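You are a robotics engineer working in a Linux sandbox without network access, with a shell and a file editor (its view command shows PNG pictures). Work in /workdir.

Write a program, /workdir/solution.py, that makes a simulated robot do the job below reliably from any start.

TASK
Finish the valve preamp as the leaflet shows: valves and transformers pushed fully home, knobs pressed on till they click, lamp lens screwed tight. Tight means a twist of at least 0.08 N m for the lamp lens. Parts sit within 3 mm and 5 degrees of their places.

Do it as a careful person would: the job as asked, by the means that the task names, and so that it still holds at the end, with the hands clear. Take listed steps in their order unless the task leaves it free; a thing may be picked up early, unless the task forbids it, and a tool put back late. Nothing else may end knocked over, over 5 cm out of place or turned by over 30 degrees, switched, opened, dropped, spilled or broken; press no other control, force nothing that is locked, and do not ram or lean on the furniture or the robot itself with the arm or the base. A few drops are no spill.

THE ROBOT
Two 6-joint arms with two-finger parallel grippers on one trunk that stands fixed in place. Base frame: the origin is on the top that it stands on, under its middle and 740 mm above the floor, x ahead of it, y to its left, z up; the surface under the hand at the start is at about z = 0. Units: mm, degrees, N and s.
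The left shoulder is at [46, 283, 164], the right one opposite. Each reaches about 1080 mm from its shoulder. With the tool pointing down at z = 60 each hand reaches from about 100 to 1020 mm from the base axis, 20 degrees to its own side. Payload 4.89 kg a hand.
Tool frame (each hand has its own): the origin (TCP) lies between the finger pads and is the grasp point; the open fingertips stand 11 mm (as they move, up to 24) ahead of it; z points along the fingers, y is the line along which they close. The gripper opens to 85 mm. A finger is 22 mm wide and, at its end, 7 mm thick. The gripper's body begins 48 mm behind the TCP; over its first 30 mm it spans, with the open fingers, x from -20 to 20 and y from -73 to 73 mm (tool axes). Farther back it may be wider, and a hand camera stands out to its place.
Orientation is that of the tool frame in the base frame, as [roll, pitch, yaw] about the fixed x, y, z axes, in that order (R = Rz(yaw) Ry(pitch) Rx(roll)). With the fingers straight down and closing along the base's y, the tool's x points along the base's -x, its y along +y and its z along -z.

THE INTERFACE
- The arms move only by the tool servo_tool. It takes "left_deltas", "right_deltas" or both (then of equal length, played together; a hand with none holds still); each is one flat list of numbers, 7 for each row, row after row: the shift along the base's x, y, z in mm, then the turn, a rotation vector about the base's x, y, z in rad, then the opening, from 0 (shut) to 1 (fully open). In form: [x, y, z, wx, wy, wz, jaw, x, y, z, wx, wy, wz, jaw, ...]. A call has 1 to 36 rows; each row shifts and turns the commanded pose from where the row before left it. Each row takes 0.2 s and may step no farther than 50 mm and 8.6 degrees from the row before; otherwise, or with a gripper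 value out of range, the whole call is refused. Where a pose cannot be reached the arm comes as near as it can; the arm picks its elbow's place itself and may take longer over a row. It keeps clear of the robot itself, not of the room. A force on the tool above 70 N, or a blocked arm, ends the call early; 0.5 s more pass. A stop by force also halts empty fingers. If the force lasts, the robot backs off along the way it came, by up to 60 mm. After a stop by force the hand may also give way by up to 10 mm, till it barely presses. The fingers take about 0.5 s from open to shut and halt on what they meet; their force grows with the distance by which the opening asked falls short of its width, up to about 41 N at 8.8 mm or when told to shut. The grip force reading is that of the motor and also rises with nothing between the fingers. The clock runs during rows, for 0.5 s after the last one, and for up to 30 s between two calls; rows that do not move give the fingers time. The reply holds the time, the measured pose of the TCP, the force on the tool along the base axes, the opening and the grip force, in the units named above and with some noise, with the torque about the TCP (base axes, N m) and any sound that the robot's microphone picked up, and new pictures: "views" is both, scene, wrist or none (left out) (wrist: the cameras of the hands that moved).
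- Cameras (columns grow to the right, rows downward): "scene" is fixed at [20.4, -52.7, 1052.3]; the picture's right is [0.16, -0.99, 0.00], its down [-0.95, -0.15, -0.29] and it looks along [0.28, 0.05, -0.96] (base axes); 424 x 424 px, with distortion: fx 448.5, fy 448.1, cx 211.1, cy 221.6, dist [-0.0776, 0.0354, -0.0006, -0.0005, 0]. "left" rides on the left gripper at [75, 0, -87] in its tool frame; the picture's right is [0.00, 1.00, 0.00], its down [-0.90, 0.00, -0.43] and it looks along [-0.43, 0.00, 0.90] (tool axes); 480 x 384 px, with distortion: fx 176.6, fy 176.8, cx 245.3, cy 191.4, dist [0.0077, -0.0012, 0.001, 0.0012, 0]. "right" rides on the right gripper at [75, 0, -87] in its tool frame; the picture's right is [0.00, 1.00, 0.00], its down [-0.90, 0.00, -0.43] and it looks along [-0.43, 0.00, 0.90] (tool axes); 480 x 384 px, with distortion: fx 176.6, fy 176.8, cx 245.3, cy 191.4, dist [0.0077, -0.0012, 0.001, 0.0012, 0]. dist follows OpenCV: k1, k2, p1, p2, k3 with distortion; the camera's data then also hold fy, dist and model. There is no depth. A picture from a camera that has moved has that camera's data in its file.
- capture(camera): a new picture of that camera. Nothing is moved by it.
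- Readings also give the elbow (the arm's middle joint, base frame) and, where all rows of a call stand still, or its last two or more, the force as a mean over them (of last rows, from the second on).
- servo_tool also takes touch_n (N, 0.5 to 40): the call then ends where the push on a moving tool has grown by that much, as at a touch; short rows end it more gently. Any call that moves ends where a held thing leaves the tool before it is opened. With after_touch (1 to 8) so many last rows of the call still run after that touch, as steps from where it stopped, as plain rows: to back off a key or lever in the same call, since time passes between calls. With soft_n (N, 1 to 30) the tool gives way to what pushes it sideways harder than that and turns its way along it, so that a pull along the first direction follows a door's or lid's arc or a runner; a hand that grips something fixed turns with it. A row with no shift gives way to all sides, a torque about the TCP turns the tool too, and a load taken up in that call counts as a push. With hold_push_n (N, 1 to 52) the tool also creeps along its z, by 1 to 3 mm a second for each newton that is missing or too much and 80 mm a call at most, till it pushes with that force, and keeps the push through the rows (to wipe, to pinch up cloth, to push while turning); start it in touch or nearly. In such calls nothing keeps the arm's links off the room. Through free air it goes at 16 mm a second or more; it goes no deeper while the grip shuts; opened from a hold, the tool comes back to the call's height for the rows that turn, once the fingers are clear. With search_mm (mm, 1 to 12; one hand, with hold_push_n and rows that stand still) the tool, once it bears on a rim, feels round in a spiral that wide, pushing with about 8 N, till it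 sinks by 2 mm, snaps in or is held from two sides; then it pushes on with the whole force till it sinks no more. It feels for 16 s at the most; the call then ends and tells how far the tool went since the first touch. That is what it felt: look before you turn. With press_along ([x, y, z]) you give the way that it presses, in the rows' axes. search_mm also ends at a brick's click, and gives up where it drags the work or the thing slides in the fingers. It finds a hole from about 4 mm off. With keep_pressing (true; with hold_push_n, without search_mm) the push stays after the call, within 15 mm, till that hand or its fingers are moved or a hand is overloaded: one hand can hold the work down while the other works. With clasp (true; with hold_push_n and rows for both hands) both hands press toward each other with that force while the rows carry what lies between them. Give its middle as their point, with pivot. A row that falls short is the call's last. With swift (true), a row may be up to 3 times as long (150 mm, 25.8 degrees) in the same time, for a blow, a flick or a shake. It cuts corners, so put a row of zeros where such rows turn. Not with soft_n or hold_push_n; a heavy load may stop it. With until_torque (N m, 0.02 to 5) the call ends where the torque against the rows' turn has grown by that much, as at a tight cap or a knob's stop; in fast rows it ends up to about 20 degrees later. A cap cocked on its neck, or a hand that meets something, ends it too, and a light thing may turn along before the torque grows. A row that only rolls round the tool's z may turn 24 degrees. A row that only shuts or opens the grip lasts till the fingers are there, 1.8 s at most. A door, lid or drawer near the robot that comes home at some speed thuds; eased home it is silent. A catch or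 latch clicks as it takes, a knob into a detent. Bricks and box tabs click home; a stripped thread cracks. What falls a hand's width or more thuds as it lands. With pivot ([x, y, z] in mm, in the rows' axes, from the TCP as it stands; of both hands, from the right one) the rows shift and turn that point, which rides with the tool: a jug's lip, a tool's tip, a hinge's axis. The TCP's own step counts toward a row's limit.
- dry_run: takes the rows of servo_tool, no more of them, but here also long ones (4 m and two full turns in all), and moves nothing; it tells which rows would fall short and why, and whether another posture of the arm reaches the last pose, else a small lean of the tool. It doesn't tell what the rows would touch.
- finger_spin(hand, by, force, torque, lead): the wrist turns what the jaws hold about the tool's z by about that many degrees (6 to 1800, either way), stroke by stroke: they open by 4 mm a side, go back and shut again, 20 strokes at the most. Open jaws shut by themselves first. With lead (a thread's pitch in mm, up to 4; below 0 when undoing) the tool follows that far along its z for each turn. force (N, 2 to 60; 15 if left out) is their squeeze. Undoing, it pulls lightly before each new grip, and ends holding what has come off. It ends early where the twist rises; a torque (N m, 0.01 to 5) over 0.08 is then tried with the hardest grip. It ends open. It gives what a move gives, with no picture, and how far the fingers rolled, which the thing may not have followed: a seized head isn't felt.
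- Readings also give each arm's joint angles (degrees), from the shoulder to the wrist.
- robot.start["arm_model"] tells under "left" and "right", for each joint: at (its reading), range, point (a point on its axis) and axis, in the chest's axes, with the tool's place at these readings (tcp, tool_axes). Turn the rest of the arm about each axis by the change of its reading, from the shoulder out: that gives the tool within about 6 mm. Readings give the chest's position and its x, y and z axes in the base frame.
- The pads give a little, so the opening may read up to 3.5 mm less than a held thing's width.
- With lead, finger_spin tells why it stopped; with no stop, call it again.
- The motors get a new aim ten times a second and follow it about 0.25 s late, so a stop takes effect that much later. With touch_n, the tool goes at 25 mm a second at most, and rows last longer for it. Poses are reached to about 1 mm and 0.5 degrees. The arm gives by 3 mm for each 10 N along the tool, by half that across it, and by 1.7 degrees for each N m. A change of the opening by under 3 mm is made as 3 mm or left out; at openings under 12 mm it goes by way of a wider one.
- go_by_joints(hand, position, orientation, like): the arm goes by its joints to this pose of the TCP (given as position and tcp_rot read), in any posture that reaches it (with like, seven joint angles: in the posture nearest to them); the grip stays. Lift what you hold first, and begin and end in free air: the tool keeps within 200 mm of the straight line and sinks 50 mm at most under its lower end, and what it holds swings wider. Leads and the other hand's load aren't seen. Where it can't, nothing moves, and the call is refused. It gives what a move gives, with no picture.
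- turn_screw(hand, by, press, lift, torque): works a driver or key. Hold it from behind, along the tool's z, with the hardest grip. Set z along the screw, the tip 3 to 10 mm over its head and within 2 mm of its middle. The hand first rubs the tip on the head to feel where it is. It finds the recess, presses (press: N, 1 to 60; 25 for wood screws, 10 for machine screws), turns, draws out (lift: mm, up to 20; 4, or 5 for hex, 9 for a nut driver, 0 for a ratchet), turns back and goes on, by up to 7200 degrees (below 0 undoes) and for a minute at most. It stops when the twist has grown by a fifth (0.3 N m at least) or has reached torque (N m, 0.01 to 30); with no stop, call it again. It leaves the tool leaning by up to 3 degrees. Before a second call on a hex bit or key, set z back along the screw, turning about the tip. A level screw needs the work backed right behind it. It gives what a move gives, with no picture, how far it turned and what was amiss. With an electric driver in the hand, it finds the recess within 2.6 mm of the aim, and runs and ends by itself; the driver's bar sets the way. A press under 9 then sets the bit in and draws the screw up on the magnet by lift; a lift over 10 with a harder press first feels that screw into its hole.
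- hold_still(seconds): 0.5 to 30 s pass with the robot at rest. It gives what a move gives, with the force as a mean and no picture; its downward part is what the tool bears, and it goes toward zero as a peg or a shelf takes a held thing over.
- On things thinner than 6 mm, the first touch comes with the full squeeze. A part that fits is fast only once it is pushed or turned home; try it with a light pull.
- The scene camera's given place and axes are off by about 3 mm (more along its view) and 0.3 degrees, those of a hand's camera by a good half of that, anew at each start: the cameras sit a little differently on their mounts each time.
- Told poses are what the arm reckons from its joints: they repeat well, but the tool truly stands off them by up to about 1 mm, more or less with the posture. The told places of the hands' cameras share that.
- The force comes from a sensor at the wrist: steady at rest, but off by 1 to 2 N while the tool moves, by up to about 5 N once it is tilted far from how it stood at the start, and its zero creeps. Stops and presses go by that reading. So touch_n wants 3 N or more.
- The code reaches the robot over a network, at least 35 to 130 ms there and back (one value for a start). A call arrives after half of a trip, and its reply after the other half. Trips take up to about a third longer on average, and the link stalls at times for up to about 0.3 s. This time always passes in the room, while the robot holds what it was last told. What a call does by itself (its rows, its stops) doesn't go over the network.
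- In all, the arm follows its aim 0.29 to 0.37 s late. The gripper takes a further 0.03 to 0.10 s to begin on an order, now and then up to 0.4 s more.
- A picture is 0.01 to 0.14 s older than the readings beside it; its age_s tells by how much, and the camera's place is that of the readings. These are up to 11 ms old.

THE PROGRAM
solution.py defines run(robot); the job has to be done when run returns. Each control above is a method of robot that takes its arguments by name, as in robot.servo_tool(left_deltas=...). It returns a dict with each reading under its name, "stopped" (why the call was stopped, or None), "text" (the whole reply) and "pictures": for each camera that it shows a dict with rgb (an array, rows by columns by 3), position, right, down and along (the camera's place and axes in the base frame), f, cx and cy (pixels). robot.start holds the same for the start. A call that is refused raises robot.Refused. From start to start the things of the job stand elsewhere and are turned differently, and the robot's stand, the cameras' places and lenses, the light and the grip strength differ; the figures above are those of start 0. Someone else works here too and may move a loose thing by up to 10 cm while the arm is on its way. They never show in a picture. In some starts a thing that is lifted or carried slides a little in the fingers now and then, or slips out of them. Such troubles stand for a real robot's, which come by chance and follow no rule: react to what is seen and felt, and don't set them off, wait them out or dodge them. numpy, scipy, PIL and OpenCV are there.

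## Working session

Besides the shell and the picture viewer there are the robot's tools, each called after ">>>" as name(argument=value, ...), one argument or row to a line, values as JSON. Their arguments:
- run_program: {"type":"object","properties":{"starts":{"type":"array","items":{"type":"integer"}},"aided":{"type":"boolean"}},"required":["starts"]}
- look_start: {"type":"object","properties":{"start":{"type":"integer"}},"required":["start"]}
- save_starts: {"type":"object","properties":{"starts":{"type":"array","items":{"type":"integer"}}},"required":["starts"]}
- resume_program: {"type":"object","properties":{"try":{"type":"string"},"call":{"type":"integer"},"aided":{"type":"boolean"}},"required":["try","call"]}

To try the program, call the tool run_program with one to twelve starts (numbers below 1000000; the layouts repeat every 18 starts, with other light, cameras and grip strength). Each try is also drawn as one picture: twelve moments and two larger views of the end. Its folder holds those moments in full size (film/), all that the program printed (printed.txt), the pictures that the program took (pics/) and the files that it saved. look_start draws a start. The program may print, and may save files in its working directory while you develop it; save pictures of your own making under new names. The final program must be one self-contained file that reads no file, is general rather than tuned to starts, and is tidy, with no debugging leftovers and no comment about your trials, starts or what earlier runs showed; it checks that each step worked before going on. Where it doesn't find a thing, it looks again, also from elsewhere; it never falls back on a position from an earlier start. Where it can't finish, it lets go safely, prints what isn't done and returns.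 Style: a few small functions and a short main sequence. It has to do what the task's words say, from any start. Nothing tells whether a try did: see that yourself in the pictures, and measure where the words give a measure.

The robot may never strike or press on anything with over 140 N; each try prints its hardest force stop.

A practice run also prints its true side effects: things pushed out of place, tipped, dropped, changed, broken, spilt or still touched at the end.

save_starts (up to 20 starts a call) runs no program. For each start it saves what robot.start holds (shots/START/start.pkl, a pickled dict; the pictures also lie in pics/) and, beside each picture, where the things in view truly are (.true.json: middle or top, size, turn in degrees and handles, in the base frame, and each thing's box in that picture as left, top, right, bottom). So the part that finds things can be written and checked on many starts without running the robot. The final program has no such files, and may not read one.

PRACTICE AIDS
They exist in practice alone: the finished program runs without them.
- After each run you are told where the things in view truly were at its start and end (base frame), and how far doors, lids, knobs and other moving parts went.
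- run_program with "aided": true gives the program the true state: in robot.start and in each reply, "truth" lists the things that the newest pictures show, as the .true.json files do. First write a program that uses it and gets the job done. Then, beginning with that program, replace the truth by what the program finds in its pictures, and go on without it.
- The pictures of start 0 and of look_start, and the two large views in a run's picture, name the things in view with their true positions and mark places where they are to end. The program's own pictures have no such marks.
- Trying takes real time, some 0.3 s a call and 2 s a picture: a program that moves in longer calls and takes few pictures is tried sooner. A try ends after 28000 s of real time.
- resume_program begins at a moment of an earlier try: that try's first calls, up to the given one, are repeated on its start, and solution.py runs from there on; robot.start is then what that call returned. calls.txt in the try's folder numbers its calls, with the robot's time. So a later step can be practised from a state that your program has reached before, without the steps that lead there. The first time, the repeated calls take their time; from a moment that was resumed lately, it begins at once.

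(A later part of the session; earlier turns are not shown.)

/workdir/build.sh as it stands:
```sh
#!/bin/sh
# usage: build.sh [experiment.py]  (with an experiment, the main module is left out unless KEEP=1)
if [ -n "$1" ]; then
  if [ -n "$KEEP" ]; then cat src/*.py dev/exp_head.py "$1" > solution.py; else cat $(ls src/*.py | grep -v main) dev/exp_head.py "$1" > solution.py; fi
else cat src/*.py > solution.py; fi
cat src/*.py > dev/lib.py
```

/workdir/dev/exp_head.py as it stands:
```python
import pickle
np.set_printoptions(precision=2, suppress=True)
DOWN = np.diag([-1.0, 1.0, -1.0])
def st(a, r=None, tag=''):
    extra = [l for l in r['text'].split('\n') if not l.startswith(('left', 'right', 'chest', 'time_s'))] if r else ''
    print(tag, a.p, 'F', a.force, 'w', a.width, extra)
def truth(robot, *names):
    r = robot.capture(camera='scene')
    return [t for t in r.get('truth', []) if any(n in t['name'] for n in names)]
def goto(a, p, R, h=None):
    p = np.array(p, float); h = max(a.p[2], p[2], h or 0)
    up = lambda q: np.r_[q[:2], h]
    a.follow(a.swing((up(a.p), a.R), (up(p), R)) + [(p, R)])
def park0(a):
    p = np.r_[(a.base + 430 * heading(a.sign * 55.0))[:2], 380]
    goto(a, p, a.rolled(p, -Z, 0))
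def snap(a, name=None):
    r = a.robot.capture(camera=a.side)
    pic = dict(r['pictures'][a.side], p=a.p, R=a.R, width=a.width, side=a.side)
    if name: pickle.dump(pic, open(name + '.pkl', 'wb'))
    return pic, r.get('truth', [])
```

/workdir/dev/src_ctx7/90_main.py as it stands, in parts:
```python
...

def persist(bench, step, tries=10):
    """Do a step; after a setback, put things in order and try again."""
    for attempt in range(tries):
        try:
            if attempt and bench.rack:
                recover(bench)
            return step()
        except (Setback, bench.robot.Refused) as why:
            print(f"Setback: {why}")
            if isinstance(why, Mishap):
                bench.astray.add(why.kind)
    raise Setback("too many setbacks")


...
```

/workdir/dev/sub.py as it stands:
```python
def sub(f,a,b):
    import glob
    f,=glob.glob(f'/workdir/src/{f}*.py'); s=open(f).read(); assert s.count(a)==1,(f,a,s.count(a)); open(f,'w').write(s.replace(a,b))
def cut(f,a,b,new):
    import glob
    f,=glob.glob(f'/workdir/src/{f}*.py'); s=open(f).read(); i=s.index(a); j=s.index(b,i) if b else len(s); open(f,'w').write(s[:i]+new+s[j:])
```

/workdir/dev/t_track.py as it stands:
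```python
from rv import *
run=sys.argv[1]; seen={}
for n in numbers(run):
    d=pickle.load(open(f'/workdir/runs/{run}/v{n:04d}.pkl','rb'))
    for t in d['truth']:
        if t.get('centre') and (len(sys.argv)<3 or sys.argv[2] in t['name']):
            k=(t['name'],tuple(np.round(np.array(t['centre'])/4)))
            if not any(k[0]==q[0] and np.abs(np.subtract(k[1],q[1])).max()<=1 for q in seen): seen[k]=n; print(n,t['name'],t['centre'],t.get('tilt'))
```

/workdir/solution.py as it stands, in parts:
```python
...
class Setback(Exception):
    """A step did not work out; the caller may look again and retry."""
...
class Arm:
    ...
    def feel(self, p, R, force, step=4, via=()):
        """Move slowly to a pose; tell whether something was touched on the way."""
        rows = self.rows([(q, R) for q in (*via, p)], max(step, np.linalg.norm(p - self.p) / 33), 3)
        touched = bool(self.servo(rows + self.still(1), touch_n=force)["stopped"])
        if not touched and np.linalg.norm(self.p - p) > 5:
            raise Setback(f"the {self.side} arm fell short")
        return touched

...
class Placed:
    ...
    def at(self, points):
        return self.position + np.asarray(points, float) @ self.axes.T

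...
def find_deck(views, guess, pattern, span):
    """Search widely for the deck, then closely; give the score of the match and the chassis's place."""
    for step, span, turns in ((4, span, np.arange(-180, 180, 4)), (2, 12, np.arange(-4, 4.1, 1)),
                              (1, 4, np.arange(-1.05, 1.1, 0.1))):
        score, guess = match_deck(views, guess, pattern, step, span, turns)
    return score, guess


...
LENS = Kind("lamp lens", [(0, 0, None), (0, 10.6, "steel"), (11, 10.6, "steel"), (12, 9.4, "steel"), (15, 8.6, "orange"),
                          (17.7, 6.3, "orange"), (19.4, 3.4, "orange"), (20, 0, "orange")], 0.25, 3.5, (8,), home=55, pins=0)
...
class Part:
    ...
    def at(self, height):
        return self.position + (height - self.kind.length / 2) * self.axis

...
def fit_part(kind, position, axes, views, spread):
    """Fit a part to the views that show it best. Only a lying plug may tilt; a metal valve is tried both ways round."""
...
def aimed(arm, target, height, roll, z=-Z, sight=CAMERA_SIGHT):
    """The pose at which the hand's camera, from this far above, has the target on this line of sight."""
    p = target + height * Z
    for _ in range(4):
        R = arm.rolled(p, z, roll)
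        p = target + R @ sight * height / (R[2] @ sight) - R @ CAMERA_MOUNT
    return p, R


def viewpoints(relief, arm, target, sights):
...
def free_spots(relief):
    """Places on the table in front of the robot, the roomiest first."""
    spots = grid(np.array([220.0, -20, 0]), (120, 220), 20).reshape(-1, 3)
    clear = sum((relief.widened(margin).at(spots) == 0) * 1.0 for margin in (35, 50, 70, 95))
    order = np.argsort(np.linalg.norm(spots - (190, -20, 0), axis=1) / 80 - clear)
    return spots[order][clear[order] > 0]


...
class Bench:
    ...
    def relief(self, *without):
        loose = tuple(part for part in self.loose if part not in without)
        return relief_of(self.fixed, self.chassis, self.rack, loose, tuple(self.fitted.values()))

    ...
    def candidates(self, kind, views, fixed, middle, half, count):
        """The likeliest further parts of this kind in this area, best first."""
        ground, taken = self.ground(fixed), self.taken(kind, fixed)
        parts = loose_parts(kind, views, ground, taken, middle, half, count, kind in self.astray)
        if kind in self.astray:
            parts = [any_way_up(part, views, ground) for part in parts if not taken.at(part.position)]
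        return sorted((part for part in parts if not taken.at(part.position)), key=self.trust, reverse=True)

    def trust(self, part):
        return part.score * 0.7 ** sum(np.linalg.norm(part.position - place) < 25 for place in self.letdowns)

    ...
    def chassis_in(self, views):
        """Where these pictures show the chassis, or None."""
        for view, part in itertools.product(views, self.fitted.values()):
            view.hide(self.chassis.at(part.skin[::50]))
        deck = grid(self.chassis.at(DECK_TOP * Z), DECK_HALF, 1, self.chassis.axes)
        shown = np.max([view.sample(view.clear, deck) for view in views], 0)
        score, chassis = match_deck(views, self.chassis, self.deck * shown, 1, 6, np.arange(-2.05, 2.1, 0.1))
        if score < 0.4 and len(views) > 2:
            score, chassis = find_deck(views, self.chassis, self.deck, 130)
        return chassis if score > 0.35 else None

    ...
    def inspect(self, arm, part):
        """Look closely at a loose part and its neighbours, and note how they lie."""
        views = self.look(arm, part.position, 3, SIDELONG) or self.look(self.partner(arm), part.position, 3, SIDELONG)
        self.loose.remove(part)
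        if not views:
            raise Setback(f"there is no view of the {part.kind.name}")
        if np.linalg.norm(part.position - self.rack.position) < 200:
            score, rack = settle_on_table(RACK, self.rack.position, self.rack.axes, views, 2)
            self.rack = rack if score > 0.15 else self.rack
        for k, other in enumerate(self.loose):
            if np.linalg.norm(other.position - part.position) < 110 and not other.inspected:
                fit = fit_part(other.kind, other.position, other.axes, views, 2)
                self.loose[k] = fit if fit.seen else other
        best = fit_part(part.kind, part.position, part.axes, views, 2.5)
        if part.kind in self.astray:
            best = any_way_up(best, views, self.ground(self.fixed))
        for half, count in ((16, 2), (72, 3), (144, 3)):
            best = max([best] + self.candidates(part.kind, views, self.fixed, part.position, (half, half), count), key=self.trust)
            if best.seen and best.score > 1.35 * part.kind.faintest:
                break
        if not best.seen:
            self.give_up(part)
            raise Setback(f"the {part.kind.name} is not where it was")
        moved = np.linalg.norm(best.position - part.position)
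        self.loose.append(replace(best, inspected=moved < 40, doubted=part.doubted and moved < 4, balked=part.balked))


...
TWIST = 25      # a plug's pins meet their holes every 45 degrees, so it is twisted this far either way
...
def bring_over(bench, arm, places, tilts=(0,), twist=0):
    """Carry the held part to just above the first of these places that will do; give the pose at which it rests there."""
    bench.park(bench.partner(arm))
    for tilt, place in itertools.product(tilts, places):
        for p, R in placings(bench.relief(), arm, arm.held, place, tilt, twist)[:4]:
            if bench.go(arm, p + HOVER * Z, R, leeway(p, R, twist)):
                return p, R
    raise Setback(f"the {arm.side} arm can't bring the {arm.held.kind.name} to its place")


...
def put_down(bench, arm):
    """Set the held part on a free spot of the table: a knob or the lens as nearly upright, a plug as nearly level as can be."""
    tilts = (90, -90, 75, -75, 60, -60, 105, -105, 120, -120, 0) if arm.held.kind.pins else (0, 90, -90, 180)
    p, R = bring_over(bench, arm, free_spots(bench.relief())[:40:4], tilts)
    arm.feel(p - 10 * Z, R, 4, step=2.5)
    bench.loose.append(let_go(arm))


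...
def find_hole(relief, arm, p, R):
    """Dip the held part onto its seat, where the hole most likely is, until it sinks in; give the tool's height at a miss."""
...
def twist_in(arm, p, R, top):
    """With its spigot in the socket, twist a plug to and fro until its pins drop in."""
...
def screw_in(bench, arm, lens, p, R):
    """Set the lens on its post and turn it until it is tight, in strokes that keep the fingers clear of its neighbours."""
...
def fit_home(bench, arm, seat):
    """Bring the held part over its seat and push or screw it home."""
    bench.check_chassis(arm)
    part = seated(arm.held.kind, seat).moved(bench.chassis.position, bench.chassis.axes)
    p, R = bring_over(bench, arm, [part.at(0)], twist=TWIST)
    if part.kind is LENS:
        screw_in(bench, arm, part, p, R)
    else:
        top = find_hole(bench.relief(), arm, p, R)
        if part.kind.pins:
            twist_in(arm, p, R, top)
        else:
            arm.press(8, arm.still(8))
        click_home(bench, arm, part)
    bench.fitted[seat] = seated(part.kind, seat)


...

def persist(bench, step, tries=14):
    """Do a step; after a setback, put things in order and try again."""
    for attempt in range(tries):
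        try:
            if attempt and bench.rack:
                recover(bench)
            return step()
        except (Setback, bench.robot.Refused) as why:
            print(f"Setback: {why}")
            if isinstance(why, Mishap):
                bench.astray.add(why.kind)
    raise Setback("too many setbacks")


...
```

```bash
cd /workdir; sed -n '396,460p;624,740p' runs/041_start94/log.txt | cut -c1-190 | grep -v "RECOVER\|chassis 24"; cd dev; python t_track.py 041_start94 knob | tail -30
```

```text
1960 4041 WAY l knob(160 -21 12) ax(-0.39 -0.91 -0.13) c0.37 e0.41 room8 lean8 at15 open35 carry
1970 4064  last look (-0.4 -1.2 -0.2) c0.41 e0.32 err(-0.2 0.1 0.1) tilt100
1973 4070  take l w 21.2 of 21.5 miss (-0.1 -0.6 0.4) F (-0.7 -0.7 -0.4) held (5.7 -0.0 17.0) (-1.00 -0.00 -0.01)
1977 4083    l (162.8 -24.0 29.7) F (-0.9 -0.4 0.6) w 21.2 P foot 12.5 stopped in row 20 (left hand): touch
1979 4085  put down knob(160 -20 13) ax(0.50 -0.86 -0.00) c0.37 e0.41
1993 4120  any way knob(141 159 10) ax(0.71 -0.70 -0.09) c0.35 e0.39
1993 4120  any way knob(141 159 12) ax(0.71 -0.70 -0.10) c0.36 e0.35
1993 4120  any way knob(141 159 12) ax(0.71 -0.70 -0.10) c0.36 e0.35
1993 4120  any way knob(172 75 13) ax(-0.99 0.09 -0.11) c0.14 e0.13
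1993 4120  any way knob(141 159 12) ax(0.71 -0.70 -0.10) c0.36 e0.35
1993 4120  any way knob(280 53 67) ax(0.23 -0.96 -0.14) c0.28 e0.28
1993 4120  any way knob(256 67 11) ax(0.88 0.46 -0.13) c0.29 e0.22
1993 4120 inspect r knob(141 159 10) ax(0.71 -0.70 -0.09) c0.35 e0.39 moved (0.6 -0.6 -3.3) err(-0.3 -0.6 -2.1) tilt97
1996 4141 WAY r knob(141 159 10) ax(0.71 -0.70 -0.09) c0.35 e0.39 room8 lean6 at15 open35 carry
2002 4152  last look (-0.3 0.4 2.5) c0.47 e0.26 err(-0.3 -0.6 -2.1) tilt97
2005 4158  take r w 20.8 of 21.5 miss (-0.2 -0.0 0.1) F (-1.2 0.1 -0.3) held (5.0 0.0 16.6) (-1.00 0.00 -0.02)
2010 4174    r (143.3 -156.0 26.3) F (-1.1 -0.1 0.2) w 20.8 P foot 9.8 stopped in row 22 (right hand): touch
2012 4177  put down knob(140 -160 10) ax(0.71 0.71 -0.00) c0.35 e0.39
2026 4202  any way knob(160 -21 9) ax(0.50 -0.86 -0.12) c0.38 e0.37
2026 4202  any way knob(162 -23 10) ax(0.00 0.00 1.00) c0.54 e0.32
2026 4202  any way knob(162 -23 10) ax(0.00 0.00 1.00) c0.54 e0.32
2026 4202  any way knob(162 -23 10) ax(0.00 0.00 1.00) c0.54 e0.32
2026 4202  any way knob(212 65 16) ax(-1.00 0.03 0.00) c0.20 e0.11
2026 4202  any way knob(163 -33 8) ax(-0.97 0.20 -0.14) c0.28 e0.20
2026 4202  any way knob(162 -23 10) ax(0.00 0.00 1.00) c0.54 e0.32
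2026 4202  any way knob(265 69 13) ax(-0.33 0.94 -0.13) c0.16 e0.41
2026 4202  any way knob(225 66 10) ax(0.00 0.00 1.00) c0.33 e0.12
2026 4202 inspect r knob(160 -21 9) ax(0.50 -0.86 -0.12) c0.38 e0.37 moved (0.4 -0.6 -3.5) err(-0.6 -0.7 -2.9) tilt100
2030 4234 WAY r knob(160 -21 9) ax(0.50 -0.86 -0.12) c0.38 e0.37 room8 lean37 at26 open35 carry
2039 4252  last look (0.2 -0.3 2.2) c0.19 e0.42 err(-0.6 -0.7 -2.9) tilt100
2042 4258  take r w 20.8 of 21.5 miss (0.6 -0.4 0.1) F (-1.2 1.2 1.2) held (-3.8 0.0 26.0) (0.87 0.00 -0.50)
2043 4259 INJECTED DROP knob (161 -20 26) (0.50 -0.86 -0.12)
2047 4263 !!! SETBACK the knob was dropped on purpose 
2126 4365  any way knob(159 -22 10) ax(0.00 0.00 1.00) c0.64 e0.39
2126 4365  any way knob(140 -158 10) ax(0.00 0.00 1.00) c0.54 e0.43
2126 4365  any way knob(247 313 11) ax(-0.99 -0.05 -0.09) c0.33 e0.33
2126 4365  any way knob(283 46 14) ax(0.01 -0.99 -0.10) c0.24 e0.37
2126 4365  any way knob(334 46 13) ax(0.00 -1.00 -0.10) c0.14 e0.40
2126 4365 stock chassis (350.1 204.1 -0.0) 0.04 rack (369.7 -95.5 0.0) off (0.2 -1.4 -0.3) 3 lam(299 -229 10); kno(140 -158 10); kno(159 -22 10)
2126 4365 ===== knob second shaft real 5984 dry 45 MB 323 cpu 748
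2141 4426  any way knob(139 -160 12) ax(0.68 0.72 -0.14) c0.40 e0.37
2141 4426  any way knob(139 -160 12) ax(0.68 0.72 -0.14) c0.40 e0.37
2141 4426  any way knob(139 -160 12) ax(0.68 0.72 -0.14) c0.40 e0.37
2141 4426  any way knob(139 -160 12) ax(0.68 0.72 -0.14) c0.40 e0.37
2141 4426  any way knob(140 -159 11) ax(0.73 0.68 -0.10) c0.37 e0.40
2141 4426  any way knob(139 -160 12) ax(0.68 0.72 -0.14) c0.40 e0.37
2141 4426  any way knob(53 -49 12) ax(0.07 -0.99 -0.14) c0.32 e0.18
2141 4426  any way knob(-14 -60 10) ax(0.00 0.00 1.00) c0.16 e0.00
2141 4426 inspect r knob(140 -159 11) ax(0.73 0.68 -0.10) c0.37 e0.40 moved (-0.1 -1.0 0.7) err(0.1 -0.4 -1.3) tilt100
2153 4466  any way knob(159 -21 12) ax(0.54 -0.84 -0.12) c0.35 e0.35
2153 4466  any way knob(159 -21 12) ax(0.54 -0.84 -0.12) c0.35 e0.35
2153 4466  any way knob(159 -21 12) ax(0.54 -0.84 -0.12) c0.35 e0.35
2153 4466  any way knob(197 -58 12) ax(-0.99 0.00 -0.14) c0.13 e0.11
2153 4466  any way knob(159 -21 12) ax(0.54 -0.84 -0.12) c0.35 e0.35
2153 4466  any way knob(11 -54 12) ax(-0.01 0.99 -0.14) c0.16 e0.54
2153 4466 !!! SETBACK the knob is not where it was 
2229 4580  any way knob(159 -22 10) ax(0.00 0.00 1.00) c0.59 e0.40
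2229 4580  any way knob(140 -158 10) ax(0.00 0.00 1.00) c0.50 e0.42
2229 4580  any way knob(725 -144 12) ax(0.50 0.85 -0.13) c0.42 e0.22
2229 4580  any way knob(725 -272 11) ax(-0.40 0.91 -0.13) c0.24 e0.19
2229 4580  any way knob(652 -127 11) ax(-0.28 0.95 -0.13) c0.34 e0.22
2979 6075 ===== knob third shaft real 8596 dry 45 MB 323 cpu 1145
2995 6103  any way knob(158 -23 10) ax(0.00 0.00 1.00) c0.58 e0.32
2995 6103  any way knob(158 -23 10) ax(0.00 0.00 1.00) c0.58 e0.32
2995 6103  any way knob(158 -23 10) ax(0.00 0.00 1.00) c0.58 e0.32
2995 6103  any way knob(197 -60 12) ax(-0.99 0.01 -0.14) c0.13 e0.12
2995 6103  any way knob(158 -23 10) ax(0.00 0.00 1.00) c0.57 e0.32
2995 6103  any way knob(158 -23 10) ax(0.00 0.00 1.00) c0.58 e0.32
2995 6103  any way knob(184 68 11) ax(0.97 -0.25 -0.07) c0.15 e0.11
2995 6103  any way knob(12 -55 12) ax(-0.03 0.99 -0.14) c0.20 e0.50
2995 6103 inspect r knob(12 -55 12) ax(-0.03 0.99 -0.14) c0.20 e0.50 moved (-146.8 -32.7 2.0) err(-145.4 -34.8 0.0) tilt97
2997 6128 !!! SETBACK there is no way to get at a knob 
3073 6228  any way knob(158 -22 10) ax(0.00 0.00 1.00) c0.58 e0.41
3073 6228  any way knob(733 -148 15) ax(0.50 0.86 0.07) c0.40 e0.25
3073 6228  any way knob(738 -269 13) ax(0.50 -0.86 -0.12) c0.24 e0.23
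3073 6228  any way knob(489 -345 12) ax(0.06 -0.99 -0.14) c0.22 e0.36
3073 6228  any way knob(249 328 11) ax(-1.00 -0.01 -0.10) c0.34 e0.34
3073 6228 stock chassis (350.1 204.1 -0.0) 0.04 rack (369.8 -95.6 0.0) off (0.2 -1.4 -0.3) 2 lam(298 -228 10); kno(158 -22 10)
3073 6228 ===== knob third shaft real 8861 dry 45 MB 323 cpu 1206
3088 6289  any way knob(157 -21 12) ax(0.54 -0.83 -0.12) c0.35 e0.36
3088 6289  any way knob(157 -21 12) ax(0.54 -0.83 -0.12) c0.35 e0.36
3088 6289  any way knob(157 -21 12) ax(0.54 -0.83 -0.12) c0.35 e0.36
3088 6289  any way knob(197 -57 12) ax(-0.99 0.00 -0.14) c0.12 e0.12
3088 6289  any way knob(80 -10 12) ax(0.99 0.02 -0.14) c0.22 e0.25
3088 6289  any way knob(157 -21 12) ax(0.54 -0.83 -0.12) c0.35 e0.36
3088 6289  any way knob(9 -54 12) ax(0.03 0.99 -0.14) c0.14 e0.55
3088 6289  any way knob(175 74 12) ax(-0.83 0.55 -0.12) c0.14 e0.11
3088 6289 !!! SETBACK the knob is not where it was 
3164 6408  any way knob(158 -22 10) ax(0.00 0.00 1.00) c0.58 e0.38
3164 6408  any way knob(495 -351 13) ax(-1.00 -0.02 -0.10) c0.24 e0.33
3164 6408  any way knob(669 -126 12) ax(-0.01 1.00 -0.10) c0.28 e0.24
3164 6408  any way knob(446 -351 13) ax(1.00 0.01 -0.00) c0.20 e0.32
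3164 6408  any way knob(690 -131 12) ax(0.48 0.87 -0.12) c0.28 e0.23
3164 6408 stock chassis (350.1 204.1 -0.0) 0.04 rack (369.7 -95.6 0.0) off (0.2 -1.4 -0.3) 2 lam(299 -228 10); kno(158 -22 10)
3164 6408 ===== knob third shaft real 9138 dry 45 MB 323 cpu 1268
3179 6467  any way knob(157 -21 12) ax(0.55 -0.83 -0.12) c0.35 e0.35
3179 6467  any way knob(157 -21 12) ax(0.55 -0.83 -0.12) c0.35 e0.35
3179 6467  any way knob(157 -21 12) ax(0.55 -0.83 -0.12) c0.35 e0.35
3179 6467  any way knob(197 -61 12) ax(-0.99 -0.01 -0.14) c0.13 e0.11
3179 6467  any way knob(157 -21 12) ax(0.55 -0.83 -0.12) c0.35 e0.35
3179 6467  any way knob(10 -53 12) ax(-0.02 0.99 -0.14) c0.17 e0.47
3179 6467  any way knob(266 48 67) ax(0.96 0.26 -0.12) c0.21 e0.27
3179 6467 inspect r knob(10 -53 12) ax(-0.02 0.99 -0.14) c0.17 e0.47 moved (-147.8 -31.3 1.7) err(-146.8 -33.4 -0.3) tilt97
3181 6484 !!! SETBACK there is no way to get at a knob 
3257 6584  any way knob(158 -22 10) ax(0.00 0.00 1.00) c0.65 e0.40
3257 6584  any way knob(732 -144 14) ax(0.53 0.84 -0.12) c0.50 e0.23
3257 6584  any way knob(247 303 12) ax(-1.00 -0.01 -0.10) c0.32 e0.33
3257 6584  any way knob(510 -351 11) ax(0.99 0.08 -0.11) c0.26 e0.36
3257 6584  any way knob(450 -347 12) ax(-0.05 -1.00 -0.01) c0.22 e0.38
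3257 6584 stock chassis (350.1 204.1 -0.0) 0.04 rack (369.8 -95.6 0.0) off (0.2 -1.4 -0.3) 2 lam(299 -229 10); kno(510 -351 11)
3257 6584 ===== knob third shaft real 9391 dry 45 MB 323 cpu 1326
3273 6650  any way knob(510 -361 13) ax(1.00 -0.01 -0.10) c0.32 e0.33
3273 6650  any way knob(510 -353 11) ax(0.99 -0.03 -0.10) c0.29 e0.33
3273 6650  any way knob(510 -353 11) ax(0.99 -0.03 -0.10) c0.29 e0.33
3273 6650  any way knob(399 -378 17) ax(0.59 -0.80 -0.14) c0.10 e0.50
3273 6650  any way knob(510 -353 11) ax(0.99 -0.03 -0.10) c0.29 e0.33
3273 6650  any way knob(381 -304 12) ax(0.07 -0.99 -0.14) c0.23 e0.48
3273 6650 !!! SETBACK the knob is not where it was 
3348 6760  any way knob(158 -22 10) ax(0.00 0.00 1.00) c0.58 e0.41
3348 6760  any way knob(719 -134 13) ax(-0.96 -0.26 -0.12) c0.40 e0.19
3348 6760  any way knob(749 -267 13) ax(0.07 -0.99 -0.14) c0.29 e0.22
3348 6760  any way knob(510 -352 11) ax(0.99 0.07 -0.11) c0.27 e0.34
3348 6760  any way knob(249 321 12) ax(-1.00 -0.02 -0.10) c0.32 e0.34
3348 6760 stock chassis (350.1 204.1 -0.0) 0.04 rack (370.0 -95.8 0.0) off (0.2 -1.4 -0.3) 2 lam(298 -228 10); kno(249 321 12)
3348 6760 ===== knob third shaft real 9700 dry 45 MB 323 cpu 1383
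3364 6824  any way knob(268 304 65) ax(-0.99 -0.06 -0.14) c0.15 e0.33
3364 6824  any way knob(268 288 12) ax(0.92 0.38 -0.13) c0.36 e0.26
3364 6824  any way knob(286 303 62) ax(0.00 0.00 1.00) c0.39 e0.33
3364 6824  any way knob(313 392 11) ax(0.85 -0.51 -0.14) c0.43 e0.20
3364 6824  any way knob(253 365 13) ax(-0.94 0.33 -0.13) c0.26 e0.27
3364 6824  any way knob(257 184 12) ax(-0.99 -0.01 -0.14) c0.27 e0.26
3364 6824  any way knob(257 184 12) ax(-0.99 0.00 -0.14) c0.27 e0.26
3364 6824  any way knob(257 184 12) ax(-0.99 0.00 -0.14) c0.27 e0.26
3364 6824 !!! SETBACK the knob is not where it was 
3439 6938  any way knob(158 -23 10) ax(0.00 0.00 1.00) c0.61 e0.39
3439 6938  any way knob(495 -350 12) ax(-1.00 -0.02 -0.10) c0.24 e0.33
3439 6938  any way knob(637 -139 10) ax(-0.19 -0.97 -0.14) c0.30 e0.25
3439 6938  any way knob(467 -330 11) ax(-0.03 0.99 -0.10) c0.29 e0.30
3439 6938  any way knob(671 -126 12) ax(-0.10 0.99 -0.11) c0.27 e0.23
3439 6938 stock chassis (350.1 204.1 -0.0) 0.04 rack (369.7 -95.8 0.0) off (0.2 -1.4 -0.3) 2 lam(299 -229 10); kno(158 -23 10)
3439 6938 ===== knob third shaft real 10012 dry 45 MB 323 cpu 1439
3454 6999  any way knob(158 -23 10) ax(0.00 0.00 1.00) c0.60 e0.32
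3454 6999  any way knob(158 -23 10) ax(0.00 0.00 1.00) c0.60 e0.32
3454 6999  any way knob(158 -23 10) ax(0.00 0.00 1.00) c0.60 e0.32
3454 6999  any way knob(197 -60 12) ax(-0.99 -0.00 -0.14) c0.12 e0.12
3454 6999  any way knob(63 -6 11) ax(-0.99 -0.02 -0.10) c0.29 e0.30
3454 6999  any way knob(158 -23 10) ax(0.00 0.00 1.00) c0.60 e0.32
3454 6999  any way knob(10 -53 12) ax(0.00 0.99 -0.14) c0.13 e0.52
3454 6999  any way knob(177 66 11) ax(-0.81 -0.58 -0.08) c0.12 e0.11
3454 6999 inspect r knob(158 -23 10) ax(0.00 0.00 1.00) c0.60 e0.32 moved (0.1 -0.8 0.0) err(1.0 -3.3 -2.0) tilt97
3457 7022 WAY r knob(158 -23 10) ax(0.00 0.00 1.00) c0.60 e0.32 room8 lean0 at30 open35 fin r
3462 7033  last look (1.2 2.5 0.0) c0.23 e0.20 err(1.0 -3.3 -2.0) tilt97
3468 7042 !!! SETBACK the knob did not come into the right hand 
3468 7042 ===== knob third shaft real 10160 dry 45 MB 323 cpu 1459
3484 7066  any way knob(160 -21 12) ax(0.54 -0.84 -0.08) c0.36 e0.37
3484 7066  any way knob(160 -21 12) ax(0.54 -0.84 -0.08) c0.36 e0.37
3484 7066  any way knob(160 -21 12) ax(0.54 -0.84 -0.08) c0.36 e0.37
3484 7066  any way knob(174 -36 11) ax(-0.72 0.69 -0.10) c0.32 e0.20
3484 7066  any way knob(187 71 15) ax(0.82 -0.55 -0.14) c0.29 e0.14
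3484 7066  any way knob(160 -21 12) ax(0.54 -0.84 -0.08) c0.36 e0.37
3484 7066  any way knob(267 74 10) ax(0.00 -0.00 -1.00) c0.21 e0.30
3484 7066  any way knob(211 93 12) ax(0.99 0.01 -0.14) c0.20 e0.14
3484 7066 !!! SETBACK the knob is not where it was 
3559 7177  any way knob(160 -21 10) ax(0.00 0.00 1.00) c0.65 e0.40
3559 7177  any way knob(727 -124 12) ax(0.64 0.75 -0.14) c0.51 e0.23
81 control knob [251.0, 9.0, 13.0] 12
81 control knob [203.0, -61.0, 10.0] 0
81 control knob [136.0, 152.0, 10.0] 0
797 control knob [281.0, 212.0, 114.0] 1
808 control knob [290.0, 263.0, 62.0] 180
928 control knob [198.0, 222.0, 10.0] 0
1045 control knob [266.0, 214.0, 62.0] 0
1162 control knob [159.0, -21.0, 10.0] 0
1198 control knob [286.0, 259.0, 83.0] 0
1317 control knob [229.0, 199.0, 10.0] 180
1353 control knob [142.0, -159.0, 10.0] 0
1380 control knob [289.0, 308.0, 110.0] 1
1409 control knob [290.0, 309.0, 65.0] 0
1509 control knob [87.0, 64.0, 12.0] 97
1795 control knob [122.0, 94.0, 12.0] 97
1970 control knob [141.0, 160.0, 12.0] 97
2284 control knob [206.0, -28.0, 10.0] 0
2683 control knob [181.0, 0.0, 10.0] 0
2960 control knob [278.0, 200.0, 113.0] 0
2963 control knob [290.0, 239.0, 109.0] 1
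2989 control knob [290.0, 240.0, 65.0] 0
```

```bash
cd /workdir; for r in runs/039* runs/041*; do echo -n "$(basename $r): "; grep " chassis [0-9]* score" $r/log.txt | awk '{n=$4; s=$6; k=(n==1?"1":(n<10?"4":"24")); if(!(k in m)||s<m[k])m[k]=s; c[k]++} END{for(k in m) printf "%s: min %s (n=%d)  ",k,m[k],c[k]; print ""}'; done; grep -n " chassis [0-9]* score\|SETBACK\|=====" runs/041_start98/log.txt | cut -c1-120 | tail -50
```

```text
039_start72: 1: min 0.40 (n=11)  
039_start73: 1: min 0.40 (n=11)  
039_start74: 1: min 0.40 (n=11)  
039_start78: 1: min 0.43 (n=11)  4: min 0.48 (n=1)  24: min 0.62 (n=1)  
039_start82: 1: min 0.43 (n=11)  
039_start84: 1: min 0.40 (n=11)  4: min 0.49 (n=1)  
039_start85: 1: min 0.45 (n=11)  24: min 0.55 (n=1)  
039_start86: 1: min 0.43 (n=11)  
039_start87: 1: min 0.43 (n=11)  
039_start89: 1: min 0.41 (n=11)  4: min 0.64 (n=2)  
041_start101: 1: min 0.34 (n=5)  4: min 0.51 (n=1)  24: min 0.44 (n=17)  
041_start103: 1: min 0.44 (n=12)  24: min 0.49 (n=5)  
041_start106: 1: min 0.44 (n=13)  24: min 0.49 (n=15)  
041_start92: 1: min 0.40 (n=14)  24: min 0.45 (n=12)  
041_start93: 24: min 0.79 (n=12)  
041_start94: 1: min 0.42 (n=12)  24: min 0.47 (n=26)  
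041_start95: 1: min 0.40 (n=11)  4: min 0.46 (n=1)  24: min 0.51 (n=17)  
041_start97: 1: min 0.42 (n=12)  24: min 0.45 (n=15)  
041_start98: 1: min 0.51 (n=8)  24: min 0.19 (n=14)  
041_start99: 1: min 0.40 (n=14)  24: min 0.49 (n=17)  
37: 349  802 ===== short glass valve DRIVER real 900 dry 0 MB 322 cpu 70
43: 406  939  chassis 1 score 0.65 ('(1.0 -0.3 0.0)', 'gap 1.1')
53: 427  978 ===== short glass valve OUTPUT real 1133 dry 0 MB 322 cpu 74
59: 471 1048 !!! SETBACK the short glass valve was dropped on purpose 
61: 550 1151  chassis 24 score 0.73 ('(-0.4 -0.3 0.0)', 'gap 0.4')
63: 550 1151 ===== short glass valve OUTPUT real 1355 dry 4 MB 322 cpu 105
69: 611 1289  chassis 1 score 0.80 ('(0.8 -0.1 0.0)', 'gap 1.1')
76: 632 1331 ===== metal valve GAIN A real 1574 dry 14 MB 322 cpu 110
82: 689 1469  chassis 1 score 0.72 ('(0.1 -0.1 0.0)', 'gap 0.4')
92: 712 1516 ===== metal valve GAIN B real 1794 dry 14 MB 322 cpu 115
98: 771 1666  chassis 1 score 0.53 ('(1.2 -1.3 0.0)', 'gap 1.3')
106: 792 1706 ===== red transformer MIC IN real 2020 dry 14 MB 322 cpu 120
122: 904 1955  chassis 1 score 0.51 ('(1.3 -1.4 0.0)', 'gap 1.5')
130: 927 2010 ===== blue transformer LINE OUT real 2340 dry 14 MB 322 cpu 132
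136: 999 2172  chassis 1 score 0.58 ('(-0.1 -1.1 0.0)', 'gap 1.1')
138:1006 2188 !!! SETBACK the blue transformer was dropped on purpose 
140:1085 2290  chassis 24 score 0.19 None
141:1085 2290 !!! SETBACK the chassis was not found 
143:1164 2406  chassis 24 score 0.22 None
144:1164 2406 !!! SETBACK the chassis was not found 
146:1243 2520  chassis 24 score 0.43 ('(-0.5 -0.3 0.0)', 'gap 0.8')
148:1243 2520 ===== blue transformer LINE OUT real 2889 dry 24 MB 322 cpu 162
149:1259 2577 !!! SETBACK the blue transformer is not where it was 
151:1338 2695  chassis 24 score 0.19 None
152:1338 2695 !!! SETBACK the chassis was not found 
154:1417 2811  chassis 24 score 0.40 ('(-0.3 -0.3 0.0)', 'gap 0.3')
156:1417 2811 ===== blue transformer LINE OUT real 3254 dry 24 MB 322 cpu 194
157:1433 2874 !!! SETBACK the blue transformer is not where it was 
159:1512 2993  chassis 24 score 0.44 ('(-0.4 -0.3 0.0)', 'gap 0.5')
161:1512 2993 ===== blue transformer LINE OUT real 3479 dry 24 MB 322 cpu 227
162:1528 3058 !!! SETBACK the blue transformer is not where it was 
164:1607 3177  chassis 24 score 0.19 None
165:1607 3177 !!! SETBACK the chassis was not found 
167:1686 3293  chassis 24 score 0.40 ('(-0.4 -0.3 0.0)', 'gap 0.5')
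169:1686 3293 ===== blue transformer LINE OUT real 3743 dry 24 MB 322 cpu 259
170:1702 3354 !!! SETBACK the blue transformer is not where it was 
172:1781 3472  chassis 24 score 0.44 ('(-0.4 -0.3 0.0)', 'gap 0.5')
174:1781 3472 ===== blue transformer LINE OUT real 4002 dry 24 MB 322 cpu 286
175:1797 3532 !!! SETBACK the blue transformer is not where it was 
177:1876 3649  chassis 24 score 0.19 None
178:1876 3649 !!! SETBACK the chassis was not found 
180:1955 3764  chassis 24 score 0.40 ('(-0.3 -0.2 0.0)', 'gap 0.4')
182:1955 3764 ===== blue transformer LINE OUT real 4399 dry 24 MB 322 cpu 321
183:1971 3832 !!! SETBACK the blue transformer is not where it was 
185:2050 3951  chassis 24 score 0.44 ('(-0.4 -0.3 0.0)', 'gap 0.5')
187:2050 3951 ===== blue transformer LINE OUT real 4682 dry 24 MB 322 cpu 358
188:2066 4020 !!! SETBACK the blue transformer is not where it was 
190:2145 4139  chassis 24 score 0.19 None
191:2145 4139 !!! SETBACK the chassis was not found 
192:2145 4139 !!! SETBACK too many setbacks 
```

```bash
cd /workdir; cat src/30_chassis.py; sed -n 1,126p src/20_view.py
```

```text
# ---------------------------------------------------------------- the chassis

SOCKET_TOP, DECK_TOP = 52.0, 50.0
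SOCKETS = {"RECTIFIER": (55, 30), "DRIVER": (55, -37), "OUTPUT": (55, -104),
           "MIC IN": (-8, 104), "GAIN A": (-8, 35), "GAIN B": (-8, -35), "LINE OUT": (-8, -104)}
POSTS = {"first shaft": (-60, 104), "second shaft": (-60, 35), "third shaft": (-60, -35), "POWER": (-60, -104)}
SOCKET_POINTS = np.array([(x, y, SOCKET_TOP) for x, y in SOCKETS.values()])
DECK_HALF = (88, 144)


@dataclass(eq=False)
class Placed:
    """Where a thing that stands on the table is."""
    position: np.ndarray
    yaw: float

    @property
    def axes(self):
        return turn(Z, self.yaw)

    def at(self, points):
        return self.position + np.asarray(points, float) @ self.axes.T

    def covers(self, point):
        return (np.abs((point - self.position) @ self.axes)[:2] < DECK_HALF).all()

    def gap(self, other):
        return np.abs(self.at(SOCKET_POINTS) - other.at(SOCKET_POINTS)).max()


def socket_pattern(offsets):
    """A socket's look at these offsets from its middle: a bright disc with nine holes."""
    radius = np.linalg.norm(offsets[..., :2], axis=-1)
    pins = np.linalg.norm(offsets[..., None, :] - 8.7 * heading(45.0 * np.arange(8)), axis=-1).min(-1)
    return ((radius > 3.6) & (radius < 16) & (pins > 1.9)).astype(np.float32)


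def match_deck(views, guess, pattern, step, span, turns):
    """The place near the guess at which the deck looks most like the pattern (one cell a millimetre)."""
    half = np.hypot(*DECK_HALF) + span
    half = step * (half // step)
    seen = blur(fine_detail(views, grid(guess.at(DECK_TOP * Z), (half, half), step, guess.axes), step), 0.8)
    pattern = np.ascontiguousarray(blur(pattern, 0.5 * step)[::step, ::step])
    middle = (len(seen) - 1) / 2
    found = []
    for by in turns:
        upright = cv2.warpAffine(seen, cv2.getRotationMatrix2D((middle, middle), -by, 1), seen.shape)
        score, shift = best_match(upright, pattern)
        found.append((score, Placed(guess.at(turn(Z, by) @ np.r_[shift * step, 0]), guess.yaw + by)))
    return max(found, key=lambda match: match[0])


def find_deck(views, guess, pattern, span):
    """Search widely for the deck, then closely; give the score of the match and the chassis's place."""
    for step, span, turns in ((4, span, np.arange(-180, 180, 4)), (2, 12, np.arange(-4, 4.1, 1)),
                              (1, 4, np.arange(-1.05, 1.1, 0.1))):
        score, guess = match_deck(views, guess, pattern, step, span, turns)
    return score, guess


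def bare_deck():
    points = grid(SOCKET_TOP * Z, DECK_HALF, 1)
    pattern = blur(sum(socket_pattern(points - socket) for socket in SOCKET_POINTS), 1.5)
    return pattern - blur(pattern, 12)


def calibrate(views, chassis):
    """From one camera's views of the sockets: how it sits on its mount, and where it sees the chassis."""
    step = 0.5
    template = blur(socket_pattern(grid(0, (12, 12), step)), 1.6)
    sightings = []
    for view, (k, socket) in itertools.product(views, enumerate(chassis.at(SOCKET_POINTS))):
        patch = grid(socket, (20, 20), step, chassis.axes)
        if view.sample(view.clear, patch).min() > 0:
            score, shift = best_match(np.exp(view.sample(view.log, patch).mean(-1)), template)
            if score > 0.7:
                sightings.append((view, k, view.project(socket + chassis.axes @ np.r_[shift * step, 0])))
    if len(sightings) < 10:
        raise Setback("too few sockets were seen")

    def errors(x):
        for view in views:
            view.place(x[:6])
        sockets = Placed(chassis.position + x[6:9], chassis.yaw + x[9]).at(SOCKET_POINTS)
        misses = [view.project(sockets[k]) - pixel for view, k, pixel in sightings]
        return np.r_[np.ravel(misses), x[:6] * (0.1, 0.1, 0.1, 1, 1, 1), 0.5 * x[8]]

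    fit = least_squares(errors, np.zeros(10), slopes(errors), loss="soft_l1", f_scale=0.5)
    return fit.x[:6], Placed(chassis.position + fit.x[6:9], chassis.yaw + fit.x[9])


def slopes(function, step=0.05):
    return lambda x: np.transpose([(function(x + d) - function(x - d)) / (2 * step) for d in step * np.eye(len(x))])


# ---------------------------------------------------------------- pictures

CHROMA = np.array([[1, 1, 1], [3, -3, 0], [0, 3, -3]], np.float32).T / 3     # log RGB to brightness and two hues
MATERIALS = {     # brightness, red over green, green over blue, all relative to the table; then their spreads
    "table": (0.00, 0.00, 0.00, 0.15, 0.02, 0.04),
    "rack": (0.01, 0.05, -0.01, 0.20, 0.05, 0.08),
    "paper": (0.01, -0.10, -0.17, 0.47, 0.07, 0.04),
    "cream": (0.26, -0.05, -0.06, 0.21, 0.03, 0.04),
    "ribs": (-0.15, -0.03, 0.03, 0.22, 0.03, 0.05),
    "pins": (-0.19, -0.07, -0.09, 0.38, 0.04, 0.09),
    "glass": (-0.33, -0.08, -0.08, 0.23, 0.05, 0.07),
    "black": (-0.62, -0.15, -0.08, 0.34, 0.07, 0.11),
    "bakelite": (-0.54, -0.06, -0.03, 0.40, 0.05, 0.11),
    "steel": (-0.07, -0.06, -0.11, 0.40, 0.13, 0.15),
    "brown": (-0.31, 0.21, 0.11, 0.25, 0.08, 0.11),
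    "red": (-0.33, 0.54, -0.04, 0.32, 0.20, 0.10),
    "blue": (-0.28, -0.38, -0.59, 0.26, 0.12, 0.11),
    "orange": (-0.17, 0.30, 0.42, 0.18, 0.06, 0.22),
    "yellow": (0.08, 0.07, 0.42, 0.20, 0.05, 0.15),
}
MATERIAL_INDEX = {name: k for k, name in enumerate(MATERIALS)}


def blur(image, sigma):
    return cv2.GaussianBlur(image, (0, 0), sigma)


def material_shares(colours):
    looks = np.array(list(MATERIALS.values()), np.float32)
    distance = (((colours[:, None] - looks[:, :3]) / looks[:, 3:]) ** 2).sum(-1)
    density = (1 + distance / 6) ** -4.5 / looks[:, 3:].prod(1)
    weights = np.where(np.arange(len(looks)) < 2, 1, 0.1).astype(np.float32)      # table and rack are the commonest
    rivals = (density @ weights)[:, None] - density * weights + 6
    return np.uint8(255 * density / (density + rivals) + 0.5)


class View:
    """One picture of a wrist camera, without lens distortion, with the hand's own fingers masked."""

    def __init__(self, arm, picture):
        self.arm = arm
        self.lens = np.array([[picture["f"], 0, picture["cx"]], [0, picture["fy"], picture["cy"]], [0, 0, 1]])
        rgb = cv2.undistort(picture["rgb"], self.lens, np.array(picture["dist"], float))[:312]      # below, there is only the hand
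        self.log = blur(np.log(rgb.astype(np.float32) + 10), 0.7)
        self.told = np.array(picture["position"]), np.array([picture[k] for k in ("right", "down", "along")])
        self.place(arm.hand_eye)
        self.clear = np.pad(np.ones(np.subtract(rgb.shape[:2], 8), np.float32), 4)
        self.hide_hand(arm)

    def place(self, hand_eye):
        position, axes = self.told
        self.origin = position + self.arm.offset + hand_eye[:3] @ axes
        self.axes = Rotation.from_rotvec(np.radians(hand_eye[3:])).as_matrix() @ axes

    def hide(self, points):
        """Leave out the part of the picture that these points span."""
        points = points[(points - self.origin) @ self.axes[2] > 5]
        if len(points) > 2:
            outline = cv2.convexHull(self.project(points).round().astype(np.int32))
            cv2.fillConvexPoly(self.clear, outline, 0)
            cv2.polylines(self.clear, [outline], True, 0, 5)

    def hide_hand(self, arm):
        for piece in hand_pieces(arm.width)[:4]:
            rings = corners(piece) @ arm.R.T + arm.p
            for pair in zip(rings, rings[1:]):
                self.hide(np.concatenate(pair))

    def project(self, points):
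        q = (points - self.origin).astype(np.float32) @ (self.lens @ self.axes).T.astype(np.float32)
        return q[..., :2] / np.maximum(q[..., 2:], 1e-3)

    def sample(self, image, points):
        """The image's values at a two-dimensional array of points in space."""
        return cv2.remap(image, self.project(points), None, cv2.INTER_LINEAR)

    def steepness(self, points):
        return (self.origin[2] - points[..., 2]) / np.linalg.norm(self.origin - points, axis=-1)

    @cached_property
    def shows(self):
        """For each pixel and material, how surely it shows that and not the bench (0 to 255)."""
        colour = self.log @ CHROMA - self.arm.table_colour
        wood = self.clear * (np.hypot(colour[..., 1] - 0.04, colour[..., 2]) < 0.08) * (colour[..., 0] > -1.0) + 1e-3
        scale = 4000 / self.origin[2]
        colour[..., 0] -= blur(wood * colour[..., 0], scale) / blur(wood, scale)
        return np.array([material_shares(row) for row in colour])


def table_colour(views):
    """The commonest colour in the pictures, which is that of the table."""
    colours = np.concatenate([view.log[::4, ::4][view.clear[::4, ::4] > 0] for view in views]) @ CHROMA
    mode = np.median(colours, 0)
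    for radius in (0.1, 0.06, 0.04, 0.04):
        mode = np.median(colours[np.hypot(*(colours - mode)[:, 1:].T / [[1], [2]]) < radius], 0)
    return mode


def grid(centre, half, step, axes=np.eye(3)):
    """A level grid of points round the centre; rows go along the first axis."""
    a, b = np.meshgrid(*[np.arange(-h, h + step / 2, step) for h in half], indexing="ij")
    return centre + a[..., None] * axes[:, 0] + b[..., None] * axes[:, 1]


def fine_detail(views, points, step):
    """What the views show at these points, seen from above, without the slow changes of light."""
    total, weights = 0, 1e-3
    for view in views:
        clear = view.sample(view.clear, points)
        bright = view.sample(view.log, points).mean(-1)
        detail = bright - blur(bright * clear, 12 / step) / (blur(clear, 12 / step) + 1e-3)
        weight = clear * view.steepness(points) ** 8
        total, weights = total + weight * np.clip(detail, -0.6, 0.6), weights + weight
    return (total / weights).astype(np.float32)


def best_match(image, template):
    """The score of the best match and its shift from the middle, in fractions of a cell."""
    dither = 0.03 * (np.indices(image.shape).sum(0) % 2).astype(np.float32)      # so that nothing blank can match
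    scores = cv2.matchTemplate(image + dither, template, cv2.TM_CCOEFF_NORMED)
    peak = np.array(np.unravel_index(scores[1:-1, 1:-1].argmax(), np.subtract(scores.shape, 2))) + 1
    near = scores[peak[0] - 1:peak[0] + 2, peak[1] - 1:peak[1] + 2]
    between = [(c - a) / (2 * (2 * b - a - c) + 1e-9) for a, b, c in (near[:, 1], near[1])]
    return near[1, 1], peak + np.clip(between, -1, 1) - (np.array(scores.shape) - 1) / 2
```

```bash
cd /workdir; cp -r src dev/src_ctx8; cd dev; python - <<'E'
from sub import *
sub('80','''    """Carry the held part to just above the first of these places that will do; give the pose at which it rests there."""''',
'''    """Carry the held part to just above the first of these places that will do; give the pose at which it rests there, or None."""''')
sub('80','''                return p, R
    raise Setback(f"the {arm.side} arm can't bring the {arm.held.kind.name} to its place")
''','''                return p, R
''')
sub('80','''    p, R = bring_over(bench, arm, free_spots(bench.relief())[:40:4], tilts)
    arm.feel(p - 10 * Z, R, 4, step=2.5)
''','''    right_below = arm.p * (1, 1, 0), arm.R
    p, R = bring_over(bench, arm, free_spots(bench.relief())[:40:4] + 4 * Z, tilts) or right_below
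    arm.feel(p - 14 * Z, R, 4, step=2.5)
''')
sub('80','''    p, R = bring_over(bench, arm, [part.at(0)], twist=TWIST)
    if part.kind is LENS:
        screw_in(bench, arm, part, p, R)
    else:
        top = find_hole(bench.relief(), arm, p, R)
        if part.kind.pins:
            twist_in(arm, p, R, top)
''','''    pose = bring_over(bench, arm, [part.at(0)], twist=TWIST)
    if pose is None:
        raise Setback(f"the {arm.side} arm can't bring the {part.kind.name} to its seat")
    if part.kind is LENS:
        screw_in(bench, arm, part, *pose)
    else:
        top = find_hole(bench.relief(), arm, *pose)
        if part.kind.pins:
            twist_in(arm, *pose, top)
''')
sub('70','''            score, chassis = find_deck(views, self.chassis, self.deck, 130)
        return chassis if score > 0.35 else None''','''            score, chassis = max((score, chassis), find_deck(views, self.chassis, self.deck, 130), key=lambda match: match[0])
        return chassis if score > 0.32 else None''')
sub('70','''            best = max([best] + self.candidates(part.kind, views, self.fixed, part.position, (half, half), count), key=self.trust)
''','''            rivals = self.candidates(part.kind, views, self.fixed, part.position, (half, half), count)
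            best = max([best] + rivals, key=likelihood)
''')
sub('70','''        best = fit_part(part.kind, part.position, part.axes, views, 2.5)
''','''
        def likelihood(fit):
            return fit.seen, fit.score if np.linalg.norm(fit.position - part.position) < 25 else 0.8 * self.trust(fit)
        best = fit_part(part.kind, part.position, part.axes, views, 2.5)
''')
sub('90','tries=14','tries=10')
E
cd ..; ./build.sh; grep -n "def inspect" -A36 solution.py
```

```text
1358:    def inspect(self, arm, part):
1359-        """Look closely at a loose part and its neighbours, and note how they lie."""
1360-        views = self.look(arm, part.position, 3, SIDELONG) or self.look(self.partner(arm), part.position, 3, SIDELONG)
1361-        self.loose.remove(part)
1362-        if not views:
1363-            raise Setback(f"there is no view of the {part.kind.name}")
1364-        if np.linalg.norm(part.position - self.rack.position) < 200:
1365-            score, rack = settle_on_table(RACK, self.rack.position, self.rack.axes, views, 2)
1366-            self.rack = rack if score > 0.15 else self.rack
1367-        for k, other in enumerate(self.loose):
1368-            if np.linalg.norm(other.position - part.position) < 110 and not other.inspected:
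1369-                fit = fit_part(other.kind, other.position, other.axes, views, 2)
1370-                self.loose[k] = fit if fit.seen else other
1371-
1372-        def likelihood(fit):
1373-            return fit.seen, fit.score if np.linalg.norm(fit.position - part.position) < 25 else 0.8 * self.trust(fit)
1374-        best = fit_part(part.kind, part.position, part.axes, views, 2.5)
1375-        if part.kind in self.astray:
1376-            best = any_way_up(best, views, self.ground(self.fixed))
1377-        for half, count in ((16, 2), (72, 3), (144, 3)):
1378-            rivals = self.candidates(part.kind, views, self.fixed, part.position, (half, half), count)
1379-            best = max([best] + rivals, key=likelihood)
1380-            if best.seen and best.score > 1.35 * part.kind.faintest:
1381-                break
1382-        if not best.seen:
1383-            self.give_up(part)
1384-            raise Setback(f"the {part.kind.name} is not where it was")
1385-        moved = np.linalg.norm(best.position - part.position)
1386-        self.loose.append(replace(best, inspected=moved < 40, doubted=part.doubted and moved < 4, balked=part.balked))
1387-
1388-
1389-# ---------------------------------------------------------------- choosing what to do
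1390-
1391-TWIST = 25      # a plug's pins meet their holes every 45 degrees, so it is twisted this far either way
1392-
1393-
1394-@dataclass
```

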